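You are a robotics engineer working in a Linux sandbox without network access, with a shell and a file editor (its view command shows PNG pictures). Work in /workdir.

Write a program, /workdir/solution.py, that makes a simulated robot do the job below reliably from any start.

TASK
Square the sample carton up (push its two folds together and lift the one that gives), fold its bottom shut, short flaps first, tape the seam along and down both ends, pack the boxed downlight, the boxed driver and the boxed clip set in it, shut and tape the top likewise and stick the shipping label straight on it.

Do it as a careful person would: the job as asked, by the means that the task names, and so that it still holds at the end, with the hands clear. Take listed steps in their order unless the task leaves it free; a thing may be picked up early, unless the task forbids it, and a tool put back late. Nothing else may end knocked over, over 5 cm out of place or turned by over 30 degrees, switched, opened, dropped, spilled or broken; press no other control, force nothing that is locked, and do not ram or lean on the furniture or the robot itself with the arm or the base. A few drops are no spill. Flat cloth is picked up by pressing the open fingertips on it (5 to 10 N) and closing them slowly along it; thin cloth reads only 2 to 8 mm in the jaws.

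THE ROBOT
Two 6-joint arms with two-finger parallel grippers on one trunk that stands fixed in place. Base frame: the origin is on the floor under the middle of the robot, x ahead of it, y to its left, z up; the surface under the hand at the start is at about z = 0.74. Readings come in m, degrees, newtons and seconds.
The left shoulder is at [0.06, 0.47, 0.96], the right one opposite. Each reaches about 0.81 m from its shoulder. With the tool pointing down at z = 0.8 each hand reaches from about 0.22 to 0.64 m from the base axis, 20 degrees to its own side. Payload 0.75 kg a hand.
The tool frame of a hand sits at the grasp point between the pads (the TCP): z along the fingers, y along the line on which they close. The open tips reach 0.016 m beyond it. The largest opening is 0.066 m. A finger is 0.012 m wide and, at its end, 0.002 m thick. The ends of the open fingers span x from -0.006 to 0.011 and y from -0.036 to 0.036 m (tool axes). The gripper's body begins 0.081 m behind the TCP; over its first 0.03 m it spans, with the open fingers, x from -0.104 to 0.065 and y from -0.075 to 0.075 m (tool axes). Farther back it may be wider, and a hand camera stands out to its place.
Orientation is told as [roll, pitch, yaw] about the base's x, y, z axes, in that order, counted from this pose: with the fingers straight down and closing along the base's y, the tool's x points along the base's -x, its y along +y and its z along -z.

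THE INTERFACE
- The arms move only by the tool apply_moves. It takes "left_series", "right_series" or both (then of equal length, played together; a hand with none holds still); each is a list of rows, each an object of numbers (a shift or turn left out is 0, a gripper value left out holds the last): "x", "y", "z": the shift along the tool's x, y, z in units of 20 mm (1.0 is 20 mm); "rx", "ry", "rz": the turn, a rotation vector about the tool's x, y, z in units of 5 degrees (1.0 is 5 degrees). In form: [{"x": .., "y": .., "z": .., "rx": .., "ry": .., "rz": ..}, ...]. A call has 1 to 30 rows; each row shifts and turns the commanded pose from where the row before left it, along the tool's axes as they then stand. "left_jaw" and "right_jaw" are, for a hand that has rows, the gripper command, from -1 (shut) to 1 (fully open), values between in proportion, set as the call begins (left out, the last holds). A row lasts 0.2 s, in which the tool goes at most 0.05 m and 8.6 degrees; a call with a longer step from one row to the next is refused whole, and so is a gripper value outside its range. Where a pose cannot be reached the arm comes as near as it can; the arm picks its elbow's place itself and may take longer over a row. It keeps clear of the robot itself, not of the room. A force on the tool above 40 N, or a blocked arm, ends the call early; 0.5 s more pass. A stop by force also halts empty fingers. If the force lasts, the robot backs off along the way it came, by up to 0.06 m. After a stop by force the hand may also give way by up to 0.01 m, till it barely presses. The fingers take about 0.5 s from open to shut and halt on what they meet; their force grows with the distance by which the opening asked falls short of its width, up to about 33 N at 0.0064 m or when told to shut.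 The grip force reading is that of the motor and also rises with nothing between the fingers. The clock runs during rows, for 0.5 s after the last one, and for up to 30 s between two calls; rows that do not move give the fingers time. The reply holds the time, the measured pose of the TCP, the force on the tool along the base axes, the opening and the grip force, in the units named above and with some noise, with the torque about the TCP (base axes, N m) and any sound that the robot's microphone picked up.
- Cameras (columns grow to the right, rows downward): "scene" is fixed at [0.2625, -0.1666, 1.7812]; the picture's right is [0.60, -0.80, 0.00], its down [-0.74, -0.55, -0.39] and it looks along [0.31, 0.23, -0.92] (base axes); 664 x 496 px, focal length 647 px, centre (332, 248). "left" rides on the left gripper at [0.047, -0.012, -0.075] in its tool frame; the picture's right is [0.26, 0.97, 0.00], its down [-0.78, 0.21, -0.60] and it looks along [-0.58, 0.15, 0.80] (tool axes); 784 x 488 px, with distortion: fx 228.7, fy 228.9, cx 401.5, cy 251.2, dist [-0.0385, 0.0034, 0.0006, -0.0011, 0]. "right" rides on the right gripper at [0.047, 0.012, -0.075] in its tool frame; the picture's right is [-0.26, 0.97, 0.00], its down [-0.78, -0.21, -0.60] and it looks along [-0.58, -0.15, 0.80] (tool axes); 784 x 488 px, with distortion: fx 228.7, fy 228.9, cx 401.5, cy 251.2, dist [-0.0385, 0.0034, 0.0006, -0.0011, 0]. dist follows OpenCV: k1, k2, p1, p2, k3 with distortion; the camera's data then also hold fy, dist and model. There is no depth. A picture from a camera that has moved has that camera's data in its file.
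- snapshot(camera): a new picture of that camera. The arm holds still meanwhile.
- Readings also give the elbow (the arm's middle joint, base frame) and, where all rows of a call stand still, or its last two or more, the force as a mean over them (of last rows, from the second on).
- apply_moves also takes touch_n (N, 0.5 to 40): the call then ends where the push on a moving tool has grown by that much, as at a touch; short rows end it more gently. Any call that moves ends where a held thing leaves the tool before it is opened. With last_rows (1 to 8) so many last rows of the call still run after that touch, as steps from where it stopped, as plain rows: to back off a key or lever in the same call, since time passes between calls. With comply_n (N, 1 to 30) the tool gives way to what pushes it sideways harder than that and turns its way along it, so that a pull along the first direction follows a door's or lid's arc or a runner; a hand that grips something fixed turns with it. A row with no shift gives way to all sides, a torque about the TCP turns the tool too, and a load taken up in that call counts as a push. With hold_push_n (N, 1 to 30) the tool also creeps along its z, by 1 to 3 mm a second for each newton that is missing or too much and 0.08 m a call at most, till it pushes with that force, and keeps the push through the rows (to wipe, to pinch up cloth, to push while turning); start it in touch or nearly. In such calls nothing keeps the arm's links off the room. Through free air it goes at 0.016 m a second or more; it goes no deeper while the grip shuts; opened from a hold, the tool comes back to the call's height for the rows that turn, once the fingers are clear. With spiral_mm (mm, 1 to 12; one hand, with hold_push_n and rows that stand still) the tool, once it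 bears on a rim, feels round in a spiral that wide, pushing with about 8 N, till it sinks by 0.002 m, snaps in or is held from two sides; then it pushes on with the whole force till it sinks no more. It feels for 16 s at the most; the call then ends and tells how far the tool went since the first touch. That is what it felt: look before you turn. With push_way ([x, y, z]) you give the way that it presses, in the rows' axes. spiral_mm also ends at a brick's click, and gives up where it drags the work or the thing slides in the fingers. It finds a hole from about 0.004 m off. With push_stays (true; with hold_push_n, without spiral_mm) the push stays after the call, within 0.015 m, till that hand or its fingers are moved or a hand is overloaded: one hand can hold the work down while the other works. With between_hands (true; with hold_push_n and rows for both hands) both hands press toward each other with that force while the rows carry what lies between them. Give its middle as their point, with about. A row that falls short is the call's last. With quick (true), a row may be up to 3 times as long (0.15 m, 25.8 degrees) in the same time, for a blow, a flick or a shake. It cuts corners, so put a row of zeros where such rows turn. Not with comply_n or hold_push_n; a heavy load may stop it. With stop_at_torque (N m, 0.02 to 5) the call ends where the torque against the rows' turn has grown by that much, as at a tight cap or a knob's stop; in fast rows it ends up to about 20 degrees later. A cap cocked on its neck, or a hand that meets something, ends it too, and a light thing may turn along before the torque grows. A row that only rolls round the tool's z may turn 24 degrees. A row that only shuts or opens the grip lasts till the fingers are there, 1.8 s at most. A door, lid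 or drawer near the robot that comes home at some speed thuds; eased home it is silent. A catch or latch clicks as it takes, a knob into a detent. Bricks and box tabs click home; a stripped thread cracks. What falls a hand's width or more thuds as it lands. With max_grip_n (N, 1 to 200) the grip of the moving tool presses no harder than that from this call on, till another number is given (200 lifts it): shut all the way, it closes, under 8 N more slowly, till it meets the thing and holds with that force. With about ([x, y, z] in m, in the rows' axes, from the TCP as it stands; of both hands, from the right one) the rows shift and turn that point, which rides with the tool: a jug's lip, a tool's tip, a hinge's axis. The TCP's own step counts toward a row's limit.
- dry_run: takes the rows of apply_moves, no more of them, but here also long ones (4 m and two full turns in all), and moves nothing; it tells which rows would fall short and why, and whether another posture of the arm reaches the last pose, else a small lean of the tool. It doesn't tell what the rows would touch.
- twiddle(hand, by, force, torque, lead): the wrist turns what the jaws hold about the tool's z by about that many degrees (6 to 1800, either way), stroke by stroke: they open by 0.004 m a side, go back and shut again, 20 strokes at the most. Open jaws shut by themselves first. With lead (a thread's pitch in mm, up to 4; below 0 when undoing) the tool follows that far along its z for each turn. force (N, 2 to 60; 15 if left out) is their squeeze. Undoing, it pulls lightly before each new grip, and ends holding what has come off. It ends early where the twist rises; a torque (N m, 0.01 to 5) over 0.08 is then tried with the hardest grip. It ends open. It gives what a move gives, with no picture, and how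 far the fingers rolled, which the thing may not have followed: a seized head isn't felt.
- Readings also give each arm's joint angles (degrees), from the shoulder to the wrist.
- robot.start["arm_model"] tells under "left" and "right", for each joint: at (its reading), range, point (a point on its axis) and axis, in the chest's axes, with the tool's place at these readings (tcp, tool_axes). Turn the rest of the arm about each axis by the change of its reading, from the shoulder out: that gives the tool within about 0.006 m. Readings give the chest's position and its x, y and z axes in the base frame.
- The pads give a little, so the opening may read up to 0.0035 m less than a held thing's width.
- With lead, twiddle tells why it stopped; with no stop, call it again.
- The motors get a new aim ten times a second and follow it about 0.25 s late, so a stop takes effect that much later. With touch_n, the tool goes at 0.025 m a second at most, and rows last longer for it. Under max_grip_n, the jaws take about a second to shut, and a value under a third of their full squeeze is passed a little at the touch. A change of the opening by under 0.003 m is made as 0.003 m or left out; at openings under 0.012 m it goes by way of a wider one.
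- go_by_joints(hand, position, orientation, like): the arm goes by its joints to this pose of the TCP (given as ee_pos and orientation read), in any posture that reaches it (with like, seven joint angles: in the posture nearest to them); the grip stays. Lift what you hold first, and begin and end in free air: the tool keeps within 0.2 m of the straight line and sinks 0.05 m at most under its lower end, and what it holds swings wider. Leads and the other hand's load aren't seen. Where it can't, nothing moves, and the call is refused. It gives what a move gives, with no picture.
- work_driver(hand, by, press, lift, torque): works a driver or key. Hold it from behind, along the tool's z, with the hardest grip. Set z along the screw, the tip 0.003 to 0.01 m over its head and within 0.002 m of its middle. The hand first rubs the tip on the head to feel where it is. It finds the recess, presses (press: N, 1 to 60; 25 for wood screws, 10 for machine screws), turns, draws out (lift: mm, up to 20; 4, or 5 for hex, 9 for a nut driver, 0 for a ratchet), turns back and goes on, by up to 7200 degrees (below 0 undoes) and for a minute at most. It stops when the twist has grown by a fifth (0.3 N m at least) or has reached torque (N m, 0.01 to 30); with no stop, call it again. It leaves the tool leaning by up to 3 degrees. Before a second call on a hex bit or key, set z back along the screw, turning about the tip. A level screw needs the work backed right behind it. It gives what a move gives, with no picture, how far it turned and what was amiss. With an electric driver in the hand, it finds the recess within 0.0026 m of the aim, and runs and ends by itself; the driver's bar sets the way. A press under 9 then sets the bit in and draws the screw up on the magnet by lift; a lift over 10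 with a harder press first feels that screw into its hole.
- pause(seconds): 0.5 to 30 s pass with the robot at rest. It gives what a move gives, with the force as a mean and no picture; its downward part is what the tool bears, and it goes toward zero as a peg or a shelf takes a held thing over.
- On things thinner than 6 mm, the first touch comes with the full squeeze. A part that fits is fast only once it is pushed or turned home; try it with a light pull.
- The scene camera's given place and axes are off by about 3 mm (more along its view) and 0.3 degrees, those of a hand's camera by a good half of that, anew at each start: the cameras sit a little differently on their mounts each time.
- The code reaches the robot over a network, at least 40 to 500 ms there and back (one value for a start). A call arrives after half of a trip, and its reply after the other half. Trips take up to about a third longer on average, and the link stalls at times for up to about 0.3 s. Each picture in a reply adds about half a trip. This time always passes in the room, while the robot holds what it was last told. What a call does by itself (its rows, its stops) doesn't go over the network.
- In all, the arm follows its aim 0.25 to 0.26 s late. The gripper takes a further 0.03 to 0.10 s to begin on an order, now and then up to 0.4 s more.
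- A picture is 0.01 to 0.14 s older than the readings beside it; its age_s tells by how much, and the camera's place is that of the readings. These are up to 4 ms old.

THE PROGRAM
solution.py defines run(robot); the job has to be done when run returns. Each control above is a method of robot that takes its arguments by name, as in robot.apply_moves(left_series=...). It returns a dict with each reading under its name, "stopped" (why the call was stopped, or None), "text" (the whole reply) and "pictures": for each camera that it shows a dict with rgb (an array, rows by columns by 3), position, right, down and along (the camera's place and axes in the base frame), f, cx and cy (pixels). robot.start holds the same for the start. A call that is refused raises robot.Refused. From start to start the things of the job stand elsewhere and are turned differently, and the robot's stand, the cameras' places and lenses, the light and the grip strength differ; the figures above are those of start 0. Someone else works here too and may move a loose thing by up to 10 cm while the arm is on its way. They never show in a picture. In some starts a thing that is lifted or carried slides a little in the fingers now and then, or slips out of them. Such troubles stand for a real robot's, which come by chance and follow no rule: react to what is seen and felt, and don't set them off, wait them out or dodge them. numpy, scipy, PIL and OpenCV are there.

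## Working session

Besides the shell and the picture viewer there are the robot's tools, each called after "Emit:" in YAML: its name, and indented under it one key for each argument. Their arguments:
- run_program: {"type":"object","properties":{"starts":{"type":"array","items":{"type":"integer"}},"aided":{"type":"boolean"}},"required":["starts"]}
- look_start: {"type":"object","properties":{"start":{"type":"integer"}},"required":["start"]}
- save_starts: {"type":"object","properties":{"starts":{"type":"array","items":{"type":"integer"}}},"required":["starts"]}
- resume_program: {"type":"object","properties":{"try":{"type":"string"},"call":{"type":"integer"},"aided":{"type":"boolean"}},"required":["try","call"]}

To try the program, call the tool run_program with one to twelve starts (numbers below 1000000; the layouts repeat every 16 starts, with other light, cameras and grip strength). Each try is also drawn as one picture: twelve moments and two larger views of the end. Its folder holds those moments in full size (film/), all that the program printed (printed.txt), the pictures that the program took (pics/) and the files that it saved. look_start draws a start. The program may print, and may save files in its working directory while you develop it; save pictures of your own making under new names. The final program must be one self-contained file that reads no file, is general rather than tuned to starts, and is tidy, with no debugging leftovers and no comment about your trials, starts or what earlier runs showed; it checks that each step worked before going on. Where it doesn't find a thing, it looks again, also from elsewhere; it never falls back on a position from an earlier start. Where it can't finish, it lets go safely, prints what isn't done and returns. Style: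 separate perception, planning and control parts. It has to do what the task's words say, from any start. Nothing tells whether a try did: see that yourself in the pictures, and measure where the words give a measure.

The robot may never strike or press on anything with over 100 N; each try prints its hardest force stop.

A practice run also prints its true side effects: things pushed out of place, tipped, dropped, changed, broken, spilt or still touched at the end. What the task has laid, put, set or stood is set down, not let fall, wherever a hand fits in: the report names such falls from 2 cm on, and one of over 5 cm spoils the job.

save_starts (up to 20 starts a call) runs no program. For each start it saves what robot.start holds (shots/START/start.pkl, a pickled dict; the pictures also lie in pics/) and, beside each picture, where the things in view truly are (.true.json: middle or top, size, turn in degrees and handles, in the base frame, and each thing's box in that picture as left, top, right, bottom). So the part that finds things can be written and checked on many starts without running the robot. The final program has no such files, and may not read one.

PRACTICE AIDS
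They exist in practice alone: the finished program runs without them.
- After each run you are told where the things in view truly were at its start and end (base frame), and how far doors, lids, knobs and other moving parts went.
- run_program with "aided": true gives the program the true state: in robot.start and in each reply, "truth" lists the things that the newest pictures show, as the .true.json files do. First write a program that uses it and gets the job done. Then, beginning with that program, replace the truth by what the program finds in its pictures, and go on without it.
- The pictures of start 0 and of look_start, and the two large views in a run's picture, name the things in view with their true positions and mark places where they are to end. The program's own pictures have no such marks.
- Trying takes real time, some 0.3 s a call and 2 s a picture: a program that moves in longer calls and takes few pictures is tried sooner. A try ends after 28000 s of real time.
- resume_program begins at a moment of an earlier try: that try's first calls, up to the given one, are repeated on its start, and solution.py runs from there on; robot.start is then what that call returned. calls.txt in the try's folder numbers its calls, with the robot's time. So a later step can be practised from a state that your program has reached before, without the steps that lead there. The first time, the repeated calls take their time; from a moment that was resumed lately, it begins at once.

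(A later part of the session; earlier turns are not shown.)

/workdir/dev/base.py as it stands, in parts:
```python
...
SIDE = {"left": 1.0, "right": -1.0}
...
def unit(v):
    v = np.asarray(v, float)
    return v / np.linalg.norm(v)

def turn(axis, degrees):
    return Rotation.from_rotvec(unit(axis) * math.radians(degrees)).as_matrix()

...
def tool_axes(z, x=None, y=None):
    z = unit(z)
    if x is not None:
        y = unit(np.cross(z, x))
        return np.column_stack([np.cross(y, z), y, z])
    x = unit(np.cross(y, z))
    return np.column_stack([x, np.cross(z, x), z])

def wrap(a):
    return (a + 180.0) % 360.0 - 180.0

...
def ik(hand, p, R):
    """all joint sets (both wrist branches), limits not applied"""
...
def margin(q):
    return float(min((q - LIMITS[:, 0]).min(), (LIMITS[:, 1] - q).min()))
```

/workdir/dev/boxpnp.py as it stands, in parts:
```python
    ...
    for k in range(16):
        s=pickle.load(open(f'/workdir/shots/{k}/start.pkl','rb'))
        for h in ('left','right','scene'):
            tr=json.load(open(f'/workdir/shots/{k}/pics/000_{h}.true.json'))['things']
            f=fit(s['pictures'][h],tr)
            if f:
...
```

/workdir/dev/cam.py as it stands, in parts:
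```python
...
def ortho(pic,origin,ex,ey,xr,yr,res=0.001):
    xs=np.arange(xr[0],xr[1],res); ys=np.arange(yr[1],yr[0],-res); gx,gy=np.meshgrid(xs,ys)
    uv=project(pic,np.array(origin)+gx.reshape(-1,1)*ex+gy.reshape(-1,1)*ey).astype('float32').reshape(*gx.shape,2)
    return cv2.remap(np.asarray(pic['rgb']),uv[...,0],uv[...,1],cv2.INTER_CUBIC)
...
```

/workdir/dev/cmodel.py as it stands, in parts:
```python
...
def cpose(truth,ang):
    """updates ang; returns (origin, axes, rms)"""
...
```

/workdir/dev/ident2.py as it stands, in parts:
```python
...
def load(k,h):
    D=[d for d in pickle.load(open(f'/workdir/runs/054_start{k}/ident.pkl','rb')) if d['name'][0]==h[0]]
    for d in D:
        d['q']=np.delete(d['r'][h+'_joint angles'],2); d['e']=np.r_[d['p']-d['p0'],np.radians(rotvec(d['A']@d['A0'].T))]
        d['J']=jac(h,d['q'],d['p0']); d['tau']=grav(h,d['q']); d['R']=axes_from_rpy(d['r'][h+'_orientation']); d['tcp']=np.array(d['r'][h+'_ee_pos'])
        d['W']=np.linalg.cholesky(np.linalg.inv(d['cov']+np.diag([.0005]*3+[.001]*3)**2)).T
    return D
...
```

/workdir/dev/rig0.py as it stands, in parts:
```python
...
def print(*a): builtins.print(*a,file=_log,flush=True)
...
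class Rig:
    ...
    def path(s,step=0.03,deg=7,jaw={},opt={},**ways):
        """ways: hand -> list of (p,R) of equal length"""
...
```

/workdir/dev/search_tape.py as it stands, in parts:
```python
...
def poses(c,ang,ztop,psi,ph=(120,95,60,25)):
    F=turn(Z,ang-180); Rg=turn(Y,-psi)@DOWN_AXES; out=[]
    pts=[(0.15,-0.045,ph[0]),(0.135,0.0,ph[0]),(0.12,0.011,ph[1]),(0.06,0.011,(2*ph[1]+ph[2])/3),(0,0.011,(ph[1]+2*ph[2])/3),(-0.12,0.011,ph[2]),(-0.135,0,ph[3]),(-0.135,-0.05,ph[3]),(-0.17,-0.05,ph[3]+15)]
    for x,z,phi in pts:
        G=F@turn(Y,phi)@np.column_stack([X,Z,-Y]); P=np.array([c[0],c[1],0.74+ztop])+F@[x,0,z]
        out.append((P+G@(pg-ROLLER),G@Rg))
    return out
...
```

```bash
cd /workdir
cat > /tmp/a.py <<'E'
import sys,re; sys.path.insert(0,'/workdir/dev')
from ident2 import *
import cmodel
for k in (3,11,12):
    st=pickle.load(open(f'/workdir/runs/054_start{k}/start.pkl','rb')); o,R,_=cmodel.cpose(st['truth'],{}); ey=unit([R[0,1],R[1,1],0]); c=np.array([o[0],o[1],.74])-ey*0.085
    rng=np.random.default_rng(1)
    for h in ('left','right'):
        s=SIDE[h]; poses=[]
        while len(poses)<30:
            p=np.array([rng.uniform(0.25,0.48),c[1]+s*rng.uniform(-0.05,0.36),rng.uniform(0.93,1.1)])
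            z=unit(unit(c-p)+rng.normal(0,0.15,3)); R=tool_axes(z,x=-X)@turn(Z,rng.uniform(-180,180))
            if p[0]-0.2*z[0]>0.5 or p[0]-0.2*z[0]<0.2: continue
            qs=[q for q in ik(h,p,R) if margin(q)>8 and abs(q[4])>12]
            if qs: poses.append((p,R,qs[rng.integers(len(qs))]))
        D=load(k,h); E=[];S=[];G=[]
        for a,d in zip(D,D[1:]):
            i=int(d['name'][1:]); qc=poses[(list(range(30))+[3,7,11,15])[i]][2]; E.append(wrap(d['q']-qc)); S.append(np.sign(d['q']-a['q'])); G.append(d['tau'])
        E,S,G=map(np.array,(E,S,G)); out=''
        for j in range(6):
            A=np.c_[S[:,j],G[:,j],np.ones(len(S))]; x=np.linalg.lstsq(A,E[:,j],rcond=None)[0]; out+=' | %.2f %.2f %.2f (%.2f>%.2f)'%(*x,E[:,j].std(),(A@x-E[:,j]).std())
        print(k,h[0],out)
E
python3 /tmp/a.py
```

```text
3 l  | -0.18 0.00 0.02 (0.19>0.07) | -0.44 0.16 -0.01 (0.46>0.25) | -0.15 0.45 -0.98 (0.33>0.26) | -0.01 0.77 0.03 (0.21>0.15) | -0.02 0.30 0.04 (0.20>0.20) | -0.15 0.54 -0.05 (0.22>0.16)
3 r  | -0.22 0.00 0.10 (0.29>0.19) | -0.24 0.11 0.23 (0.34>0.27) | -0.25 0.28 -0.28 (0.36>0.22) | -0.09 0.63 -0.09 (0.17>0.10) | -0.02 0.45 -0.02 (0.20>0.18) | -0.12 1.82 -0.05 (0.20>0.16)
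11 l  | -0.17 0.00 0.07 (0.22>0.14) | -0.57 0.22 -0.32 (0.48>0.13) | -0.27 0.21 -0.16 (0.32>0.16) | -0.05 0.62 -0.10 (0.23>0.19) | 0.02 0.34 -0.00 (0.20>0.19) | -0.10 1.38 -0.07 (0.22>0.20)
11 r  | -0.15 0.00 0.06 (0.19>0.12) | -0.34 0.12 0.09 (0.35>0.22) | -0.27 0.45 -0.77 (0.43>0.28) | -0.05 0.65 -0.01 (0.17>0.13) | -0.08 0.47 -0.02 (0.23>0.20) | -0.14 -2.74 -0.14 (0.21>0.15)
12 l  | -0.23 0.00 0.05 (0.27>0.15) | -0.56 0.19 -0.18 (0.42>0.14) | -0.26 0.25 -0.34 (0.34>0.19) | -0.05 0.97 0.01 (0.26>0.19) | 0.00 0.32 0.04 (0.20>0.18) | -0.06 0.10 -0.08 (0.24>0.23)
12 r  | -0.20 0.00 0.05 (0.27>0.18) | -0.32 0.13 0.01 (0.34>0.22) | -0.23 0.16 0.12 (0.30>0.19) | -0.06 0.71 0.03 (0.18>0.11) | -0.11 0.51 0.01 (0.24>0.18) | -0.20 -0.65 -0.08 (0.24>0.14)
```

```bash
cd /workdir; cat >> /tmp/a.py <<'E'
        TT=np.array([jac(h,d['q'],d['tcp']).T@np.r_[d['r'][h+'_wrist_force'],d['r'][h+'_ft_torque']] for d in D[1:]]); out=''
        for j in range(6):
            A=np.c_[TT[:,j],G[:,j],np.ones(len(S))]; x=np.linalg.lstsq(A,E[:,j],rcond=None)[0]; out+=' | %.2f %.2f %.2f (%.2f) t%.2f'%(*x,(A@x-E[:,j]).std(),TT[:,j].std())
        print('   T',out)
E
python3 /tmp/a.py | grep T
```

```text
   T  | 0.11 0.00 0.04 (0.19) t0.38 | 0.01 0.06 0.67 (0.44) t0.45 | 0.15 0.53 -1.29 (0.24) t1.14 | -0.08 0.76 0.02 (0.15) t0.18 | 0.08 0.28 0.04 (0.19) t0.86 | 3.09 1.80 0.01 (0.17) t0.04
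   T  | 0.26 0.00 0.10 (0.27) t0.42 | 0.47 -0.00 0.62 (0.30) t0.34 | 0.26 0.35 -0.55 (0.19) t1.01 | 0.04 0.78 -0.05 (0.13) t0.23 | 0.09 0.48 -0.02 (0.17) t0.66 | 2.17 0.60 -0.03 (0.18) t0.04
   T  | 0.17 0.00 0.04 (0.21) t0.39 | 0.28 0.02 0.82 (0.46) t0.47 | 0.14 0.48 -1.11 (0.25) t1.15 | 0.13 0.67 -0.09 (0.20) t0.16 | 0.10 0.30 -0.01 (0.17) t0.89 | 1.54 -0.51 -0.06 (0.21) t0.04
   T  | 0.18 0.00 0.04 (0.18) t0.35 | 0.19 0.01 0.53 (0.34) t0.43 | 0.15 0.51 -0.99 (0.35) t1.06 | 0.17 0.65 -0.01 (0.13) t0.23 | 0.07 0.53 -0.02 (0.21) t0.65 | -0.58 -3.66 -0.14 (0.20) t0.04
   T  | 0.10 0.00 0.02 (0.26) t0.61 | 0.22 -0.06 1.35 (0.40) t0.56 | 0.17 0.55 -1.43 (0.23) t1.18 | -0.20 0.95 -0.00 (0.20) t0.16 | 0.08 0.25 0.05 (0.17) t0.94 | 1.94 0.70 -0.06 (0.21) t0.05
   T  | 0.16 0.00 0.05 (0.26) t0.35 | 0.06 0.01 0.59 (0.34) t0.29 | 0.21 0.23 -0.13 (0.21) t0.95 | 0.19 0.71 0.04 (0.12) t0.15 | 0.03 0.68 0.01 (0.20) t0.65 | 4.13 -2.96 -0.04 (0.14) t0.05
```

```bash
cd /workdir
cat > /tmp/a.py <<'E'
import sys; sys.path.insert(0,'/workdir/dev')
from base import *
from cam import *
import pickle
from PIL import Image
T=[]
for k in range(16):
    s=pickle.load(open(f'/workdir/shots/{k}/start.pkl','rb')); p=s['pictures']['scene']
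    im=np.ascontiguousarray(ortho(p,[0,0,0.74],-Y,X,(-0.6,0.6),(0.1,0.85),res=0.0031))
    for x in (0.2,0.3,0.6,0.7): im[int((0.85-x)/0.0031),::4]=(255,0,255)
    for y in (-0.4,-0.2,0,0.2,0.4): im[::4,int((y+0.6)/0.0031)]=(255,0,255)
    cv2.putText(im,str(k),(3,14),0,0.5,(255,255,0),2); T.append(im)
Image.fromarray(np.vstack([np.hstack(T[i*4:i*4+4]) for i in range(4)])).save('pics/ortho16.png')
E
python3 /tmp/a.py
```

```text
(no output)
```

View /workdir/pics/ortho16.png

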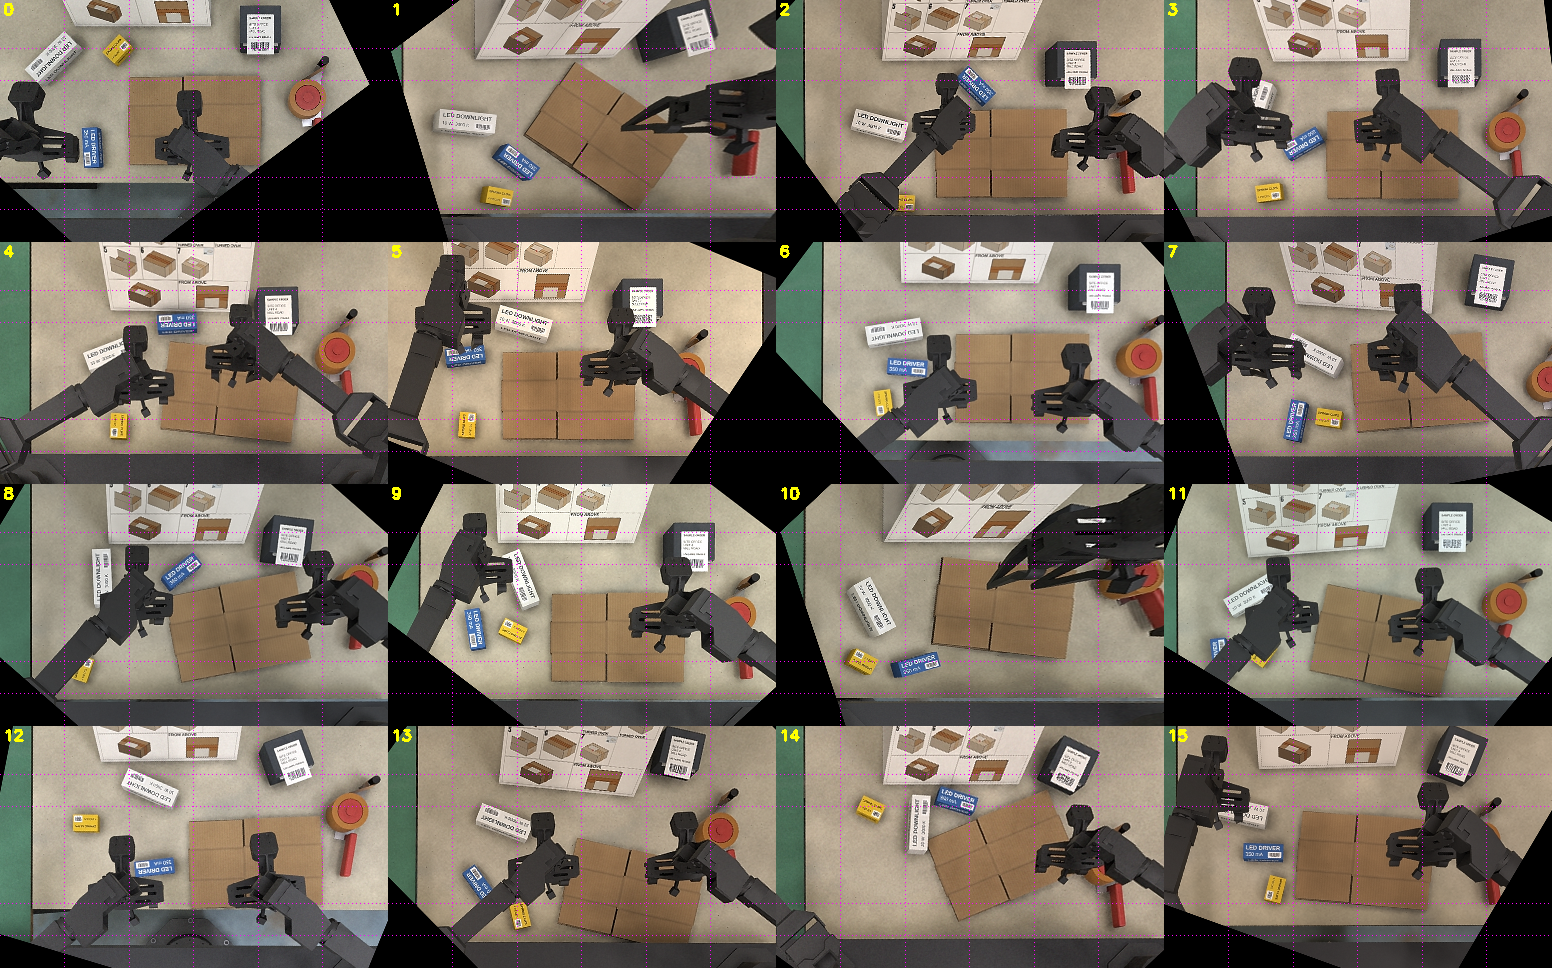

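```bash
cd /workdir; cat runs/0[0-5]*/log.txt runs/0[0-5]*/printed.txt 2>/dev/null | grep -i -E "STOPPED|short|refus" | sed -E 's/[-0-9.]+/N/g' | cut -c1-330 | sort | uniq -c | sort -rn | head -14; head -5 runs/053_start11/calls.txt; cat dev/exp/039.py | head -40
```

```text
      7 STOPPED stopped in row N (right hand): the force on the tool passed its limit at N N (the reading
      6 STOPPED stopped in row N (right hand): the force on the tool passed its limit at N N (the readings are from after the stop); the commanded pose is now the measured one
      2 STOPPED stopped in row N (left hand): the force on the tool changed by as much as was asked; the 
      2 STOPPED stopped in row N (left hand): the arm was blocked (hand on something outside); the commanded pose is now the measured one
      1 {'stopped': None, 'text': 'left hand would fall short: row N (row N: the arm is stretched; short by N m and N degrees; no clear posture reaches the last pose from here)', 'left hand would fall short': 'row N (row N: the arm is stretched; short by N m and N degrees; no clear posture reaches the last pose from here)', 'truth': [{'
      1 touch t=N r p=[ N  N  N] err=[N N N] rot=[N N N] F=[N, N, N] op=N q=[ N  N N  N  N N] stopped in row N (right hand): the force on the tool changed by as much as was asked; the commanded pose now lies on the row's line, as far along as the tool got 
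      1 touch t=N l p=[N N N] err=[N N N] rot=[N N N] F=[N, N, N] op=N q=[ N  N N  N  N  N] stopped in row N (left hand): the force on the tool changed by as much as was asked; the commanded pose now lies on the row's line, as far along as the tool got 
      1 dict_keys(['stopped', 'text', 'time_s', 'left_ee_pos', 'left_orientation', 'left_wrist_force', 'left_ft_torque', 'left_opening', 'left_grip_force', 'left_joint angles', 'left_elbow', 'right_ee_pos', 'right_orientation', 'right_wrist_force', 'right_ft_torque', 'right_opening', 'right_grip_force', 'right_joint angles', 'right_elbo
      1 chest axes: [[N, N, N], [N, N, N], [N, N, N]] dict_keys(['stopped', 'text', 'time_s', 'left_ee_pos', 'left_orientation', 'left_wrist_force', 'left_ft_torque', 'left_opening', 'left_grip_force', 'left_joint angles', 'left_elbow', 'right_ee_pos', 'right_orientation', 'right_wrist_force', 'right_ft_torque', 'right_opening', 'right_
      1 STOPPED stopped in row N (right hand): the force on the tool changed by as much as was asked; the commanded pose now lies on the row's line, as far along as the tool got
      1 STOPPED stopped in row N (right hand): the force on the tool changed by as much as was asked; the 
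      1 STOPPED stopped in row N (right hand): the force on the tool changed by as much as was asked; the
      1 STOPPED stopped in row N (left hand): the force on the tool passed its limit at N N (the readings are from after the stop); the commanded pose is now the measured one
      1 STOPPED stopped in row N (left hand): the force on the tool changed by as much as was asked; the commanded pose now lies on the row's line, as far along as the tool got
1 3.4 s apply_moves
2 6.0 s apply_moves
3 8.9 s apply_moves
4 11.5 s apply_moves
5 13.7 s apply_moves
import sys; sys.path.insert(0,'/workdir/dev')
from rig0 import *
@safe
def run(robot):
    g=Rig(robot); D=DOWN_AXES; tip=np.array([0,0,0.015])
    g.T('a'); m,F=upframe(g)
    tz=lambda h:((g.pose(h)[0]+g.pose(h)[1]@tip-m)@F)
    def rep(n):
        g.T(n); print('     ',(1000*tz('left')).round(),(1000*tz('right')).round(),g.r['left_wrist_force'],g.r['right_wrist_force'],g.r['right_opening'])
    def H(z): R=F@turn(X,-10-max(z-0.04,0)*150)@turn(Z,-90)@D; return (m+F@[0,-0.008,0.047+z]-R@tip,R)
    def Pn(f,back=0,t=50):
        Q=F@turn(X,-f); R=Q@turn(Y,t)@turn(Z,180)@D
        return (m+F@[0,-0.085,0.0505]+Q@[0.095,-0.002,0.066]-R[:,2]*back,R)
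    g.path(jaw={'left':0.2},left=[Pn(0,0.08)]); g.path(step=0.008,left=[Pn(0)]); g.grip('left',-1,4); rep('pinch')
    g.path(deg=4,left=[Pn(f) for f in (10,20,30,40)]); rep('f40')
    g.path(step=0.01,right=[H(0.04),H(0.12)]); g.go('right',g.cmd['right'][0]+np.array([-0.05,-0.15,0.0])); rep('out'); g.mark('pinch40')
    g.path(deg=4,left=[Pn(f) for f in (50,60,70)]); rep('f70')
    g.grip('left',0,4); g.path(deg=4,left=[Pn(f) for f in (60,50,40,30)]); rep('b30'); g.path(step=0.01,left=[Pn(30,0.07)]); rep('rel'); g.mark('one long')
```

```bash
cd /workdir; ls; ls dev dev/exp
```

```text
dev
pics
runs
shots
show_true.py
solution.py
start0
dev:
__pycache__
base.py
boxpnp.py
cam.py
cmodel.py
exp
fitcore.py
ident.py
ident2.py
ident3.py
kin.py
layouts.py
mont.py
out.sh
rig0.py
search_tape.py
st2.py
st3.py
state
t1.py

dev/exp:
026.py
033.py
036.py
039.py
044.py
045.py
048.py
049.py
052.py
053.py
```

```bash
cd /workdir; cat dev/base.py; cat dev/fitcore.py
```

```text
import math
import numpy as np
from scipy.spatial.transform import Rotation

SIDE = {"left": 1.0, "right": -1.0}
DOWN_AXES = np.diag([-1.0, 1.0, -1.0])
X, Y, Z = np.eye(3)

def unit(v):
    v = np.asarray(v, float)
    return v / np.linalg.norm(v)

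def turn(axis, degrees):
    return Rotation.from_rotvec(unit(axis) * math.radians(degrees)).as_matrix()

def rotvec(matrix):
    return Rotation.from_matrix(matrix).as_rotvec(degrees=True)

def axes_from_rpy(rpy):
    return Rotation.from_euler("xyz", rpy, degrees=True).as_matrix() @ DOWN_AXES

def rpy_from_axes(axes):
    import warnings
    with warnings.catch_warnings():
        warnings.simplefilter("ignore")
        return Rotation.from_matrix(axes @ DOWN_AXES).as_euler("xyz", degrees=True)

def tool_axes(z, x=None, y=None):
    z = unit(z)
    if x is not None:
        y = unit(np.cross(z, x))
        return np.column_stack([np.cross(y, z), y, z])
    x = unit(np.cross(y, z))
    return np.column_stack([x, np.cross(z, x), z])

def wrap(a):
    return (a + 180.0) % 360.0 - 180.0

LIMITS = np.array([[-175, 175], [-104, 70], [2, 178], [-175, 175], [-105, 126], [-175, 175]], float)
UPPER = math.hypot(0.0595, 0.3); BEND = math.degrees(math.atan2(0.0595, 0.3)); FORE = 0.3; HAND = 0.2

def shoulder(hand):
    return np.array([0.06, 0.47 * SIDE[hand], 0.96])

def fk(hand, q):
    s = SIDE[hand]
    a = turn(Z, -s * q[0]) @ turn(Y, q[1])
    elbow = shoulder(hand) + a @ np.array([0.0595, 0, 0.3])
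    b = a @ turn(Y, q[2])
    wrist = elbow + b @ Z * FORE
    c = b @ turn(Z, -s * q[3]) @ turn(Y, q[4]) @ turn(Z, -s * q[5])
    return wrist + c @ Z * HAND, c, elbow, wrist

def ik(hand, p, R):
    """all joint sets (both wrist branches), limits not applied"""
    s = SIDE[hand]
    w = p - R[:, 2] * HAND - shoulder(hand)
    d = np.linalg.norm(w)
    if d > UPPER + FORE - 1e-4 or d < 0.05:
        return []
    yaw = math.degrees(math.atan2(w[1], w[0]))
    lean = math.degrees(math.atan2(math.hypot(w[0], w[1]), w[2]))
    a = math.degrees(math.acos((UPPER**2 + d*d - FORE**2) / (2 * UPPER * d)))
    e = 180 - math.degrees(math.acos((UPPER**2 + FORE**2 - d*d) / (2 * UPPER * FORE)))
    q1, q2 = lean - a - BEND, e + BEND
    m = (turn(Z, yaw) @ turn(Y, q1 + q2)).T @ R
    b = math.degrees(math.acos(max(-1, min(1, m[2, 2]))))
    u = math.degrees(math.atan2(m[1, 2], m[0, 2])); v = math.degrees(math.atan2(m[2, 1], -m[2, 0]))
    return [np.array([-s*yaw, q1, q2, wrap(-s*u), b, wrap(-s*v)]),
            np.array([-s*yaw, q1, q2, wrap(-s*u+180), -b, wrap(-s*v+180)])]

def margin(q):
    return float(min((q - LIMITS[:, 0]).min(), (LIMITS[:, 1] - q).min()))
from base import *
import cv2, itertools
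from scipy.optimize import least_squares
from scipy.ndimage import map_coordinates, uniform_filter1d

class Solids:
    """A set of blocks: centres, axes (as columns) and half sizes."""
    def __init__(self, blocks):
        self.centres, self.axes, self.halves = (np.array(v, float) for v in zip(*blocks))
    def blocks(self): return list(zip(self.centres, self.axes, self.halves))
    def points(self, which, local):
        return self.centres[which] + np.einsum("nij,nj->ni", self.axes[which], local * self.halves[which])
    def hits(self, eye, directions):
        """Distance along each ray to the first block, inf where it meets none."""
        o = np.einsum("bij,bi->bj", self.axes, eye - self.centres)
        d = np.einsum("bij,ni->nbj", self.axes, directions)
        d = np.where(np.abs(d) < 1e-12, 1e-12, d)
        a, b = (-self.halves - o) / d, (self.halves - o) / d
        near, far = np.minimum(a, b).max(2), np.maximum(a, b).min(2)
        return np.where((near < far) & (near > 0), near, np.inf).min(1)
    def outline(self, eye, spacing, gap):
        """Samples of the outline seen from eye; spacing and gap are angles in radians."""
        which, local, outward = [], [], []
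        for n, (c, A, h) in enumerate(self.blocks()):
            e = (eye - c) @ A
            for k in range(3):
                i, j = (k + 1) % 3, (k + 2) % 3
                count = int(2 * h[k] / (spacing * max(np.linalg.norm(e), 0.1)))
                for si, sj in itertools.product((-1, 1), repeat=2):
                    if count == 0 or (si * e[i] > h[i]) == (sj * e[j] > h[j]):
                        continue
                    u = np.zeros((count, 3)); u[:, i], u[:, j], u[:, k] = si, sj, (np.arange(count) + 0.5) / count * 2 - 1
                    out = np.cross(u[0] * h - e, np.eye(3)[k]); out = unit(out * np.sign(out[i] * si + out[j] * sj))
                    which += [n] * count; local.append(u); outward += [A @ out] * count
        if not which: return np.zeros(0, int), np.zeros((0, 3)), np.zeros((0, 3))
        which, local, outward = np.array(which), np.vstack(local), np.array(outward)
        rays = self.points(which, local) - eye; rays /= np.linalg.norm(rays, axis=1)[:, None]
        free = np.ones(len(which), bool)
        for k in (0.15, 1.0, 2.5):
            free &= np.isinf(self.hits(eye, rays + k * gap * outward))
        return which[free], local[free], outward[free]

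class View:
    def __init__(self, picture, tint=(0.05, 0.14)):
        self.rgb = np.asarray(picture["rgb"], np.float32)[..., :3]
        self.position = np.array(picture["position"], float)
        self.axes = Rotation.from_matrix(np.column_stack([picture[k] for k in ("right", "down", "along")])).as_matrix()
        self.f = np.array([picture["f"], picture.get("fy", picture["f"])]); self.c = np.array([picture["cx"], picture["cy"]])
        self.dist = np.array(picture.get("dist", [0.0] * 5), float)
        soft = cv2.GaussianBlur(self.rgb, (0, 0), 0.7) + 4
        log = np.log(soft)
        self.light = soft.mean(2)
        self.a, self.b = log[..., 0] - log[..., 1] - tint[0], log[..., 1] - log[..., 2] - tint[1]
    def project(self, points, shift=None):
        position, axes = self.position, self.axes
        if shift is not None:
            position, axes = position + shift[:3], Rotation.from_rotvec(shift[3:]).as_matrix() @ axes
        p = (np.atleast_2d(points) - position) @ axes
        x, y = (p[:, :2] / np.maximum(p[:, 2:], 0.4 * np.linalg.norm(p, axis=1)[:, None])).T
        k1, k2, p1, p2, k3 = self.dist; r = x * x + y * y; s = 1 + r * (k1 + r * (k2 + r * k3))
        uv = np.column_stack([x * s + 2 * p1 * x * y + p2 * (r + 2 * x * x), y * s + p1 * (r + 2 * y * y) + 2 * p2 * x * y])
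        return uv * self.f + self.c - 0.5
    def sees(self, points, border=3):
        p = (np.atleast_2d(points) - self.position) @ self.axes; uv = self.project(points)
        return (p[:, 2] > 0.42 * np.linalg.norm(p, axis=1)) & (uv > border).all(1) & (uv < np.array(self.light.shape[::-1]) - 1 - border).all(1)
    def move(self, shift):
        self.position, self.axes = self.position + shift[:3], Rotation.from_rotvec(shift[3:]).as_matrix() @ self.axes
    def card(self):
        along = (0.16 * self.a + 0.19 * self.b) / 0.0617
        across = (0.19 * self.a - 0.16 * self.b) / 0.248
        share = np.clip(along, 0, 1) * np.clip(2 - np.abs(across) / (0.05 + 0.02 * np.abs(along)), 0, 1)
        known = np.clip((self.light - 60) / 20, 0, 1)
        return share, np.maximum(known, np.clip((self.light - 35) / 15, 0, 1) * (share > 0.8))

def find_edges(view, layer, solids, reach, spacing=7):
    """For samples of the outline, where the picture's layer really ends."""
    share, known = layer
    which, local, outward = solids.outline(view.position, spacing / view.f[0], 1.5 / view.f[0])
    points = solids.points(which, local); keep = view.sees(points)
    which, local, outward, points = which[keep], local[keep], outward[keep], points[keep]
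    uv = view.project(points)
    tangent = view.project(points + 1e-4 * np.cross(outward, points - view.position)) - uv
    normal = tangent[:, ::-1] * [1, -1]; normal /= np.linalg.norm(normal, axis=1)[:, None]
    normal *= np.sign(((view.project(points + 1e-4 * outward) - uv) * normal).sum(1))[:, None]
    w = 4; steps = np.arange(-reach - w, reach + w + 1)
    at = (uv[:, None] + steps[None, :, None] * normal[:, None])[..., ::-1].transpose(2, 0, 1)
    s, k = (map_coordinates(im, at, order=1) for im in (share, known))
    total = np.cumsum(np.pad((2 * s - 1) * k, ((0, 0), (1, 0))), 1)
    mid = np.arange(w, len(steps) - w)
    score = (total[:, mid] - total[:, mid - w] - total[:, mid + w + 1] + total[:, mid + 1]) / (2 * w)
    best = np.argmax(score - 0.15 * np.abs(steps[mid]) / reach, 1); n = np.arange(len(best))
    window = s[n[:, None], mid[best][:, None] + np.arange(-w, w + 1)]
    hi, lo = window[:, :2].mean(1), window[:, -2:].mean(1)
    found = steps[mid[best]] - w + 0.5 + np.clip((window[:, 1:-1] - lo[:, None]) / np.maximum(hi - lo, 0.1)[:, None], -0.2, 1.2).sum(1)
    good = (score[n, best] > 0.5) & (k[n[:, None], mid[best][:, None] + np.arange(-w, w + 1)].min(1) > 0.3)
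    return which[good], local[good], normal[good], (uv + found[:, None] * normal)[good], int((k[:, [reach, reach + 2 * w]].min(1) > 0.5).sum())

def draw(view, solids, edges=None, scale=1):
    im = cv2.resize(view.rgb.astype("u1"), None, fx=scale, fy=scale, interpolation=cv2.INTER_CUBIC)
    which, local, _ = solids.outline(view.position, 3 / view.f[0], 1.5 / view.f[0]); P = solids.points(which, local)
    for u in view.project(P[view.sees(P)]): im[int((u[1] + .5) * scale), int((u[0] + .5) * scale)] = (0, 0, 255); cv2.circle(im, (int((u[0] + .5) * scale), int((u[1] + .5) * scale)), 1, (0, 0, 255), -1)
    if edges is not None:
        for u in edges[3]: cv2.circle(im, (int((u[0] + .5) * scale), int((u[1] + .5) * scale)), 1, (0, 255, 0), -1)
    return im
```

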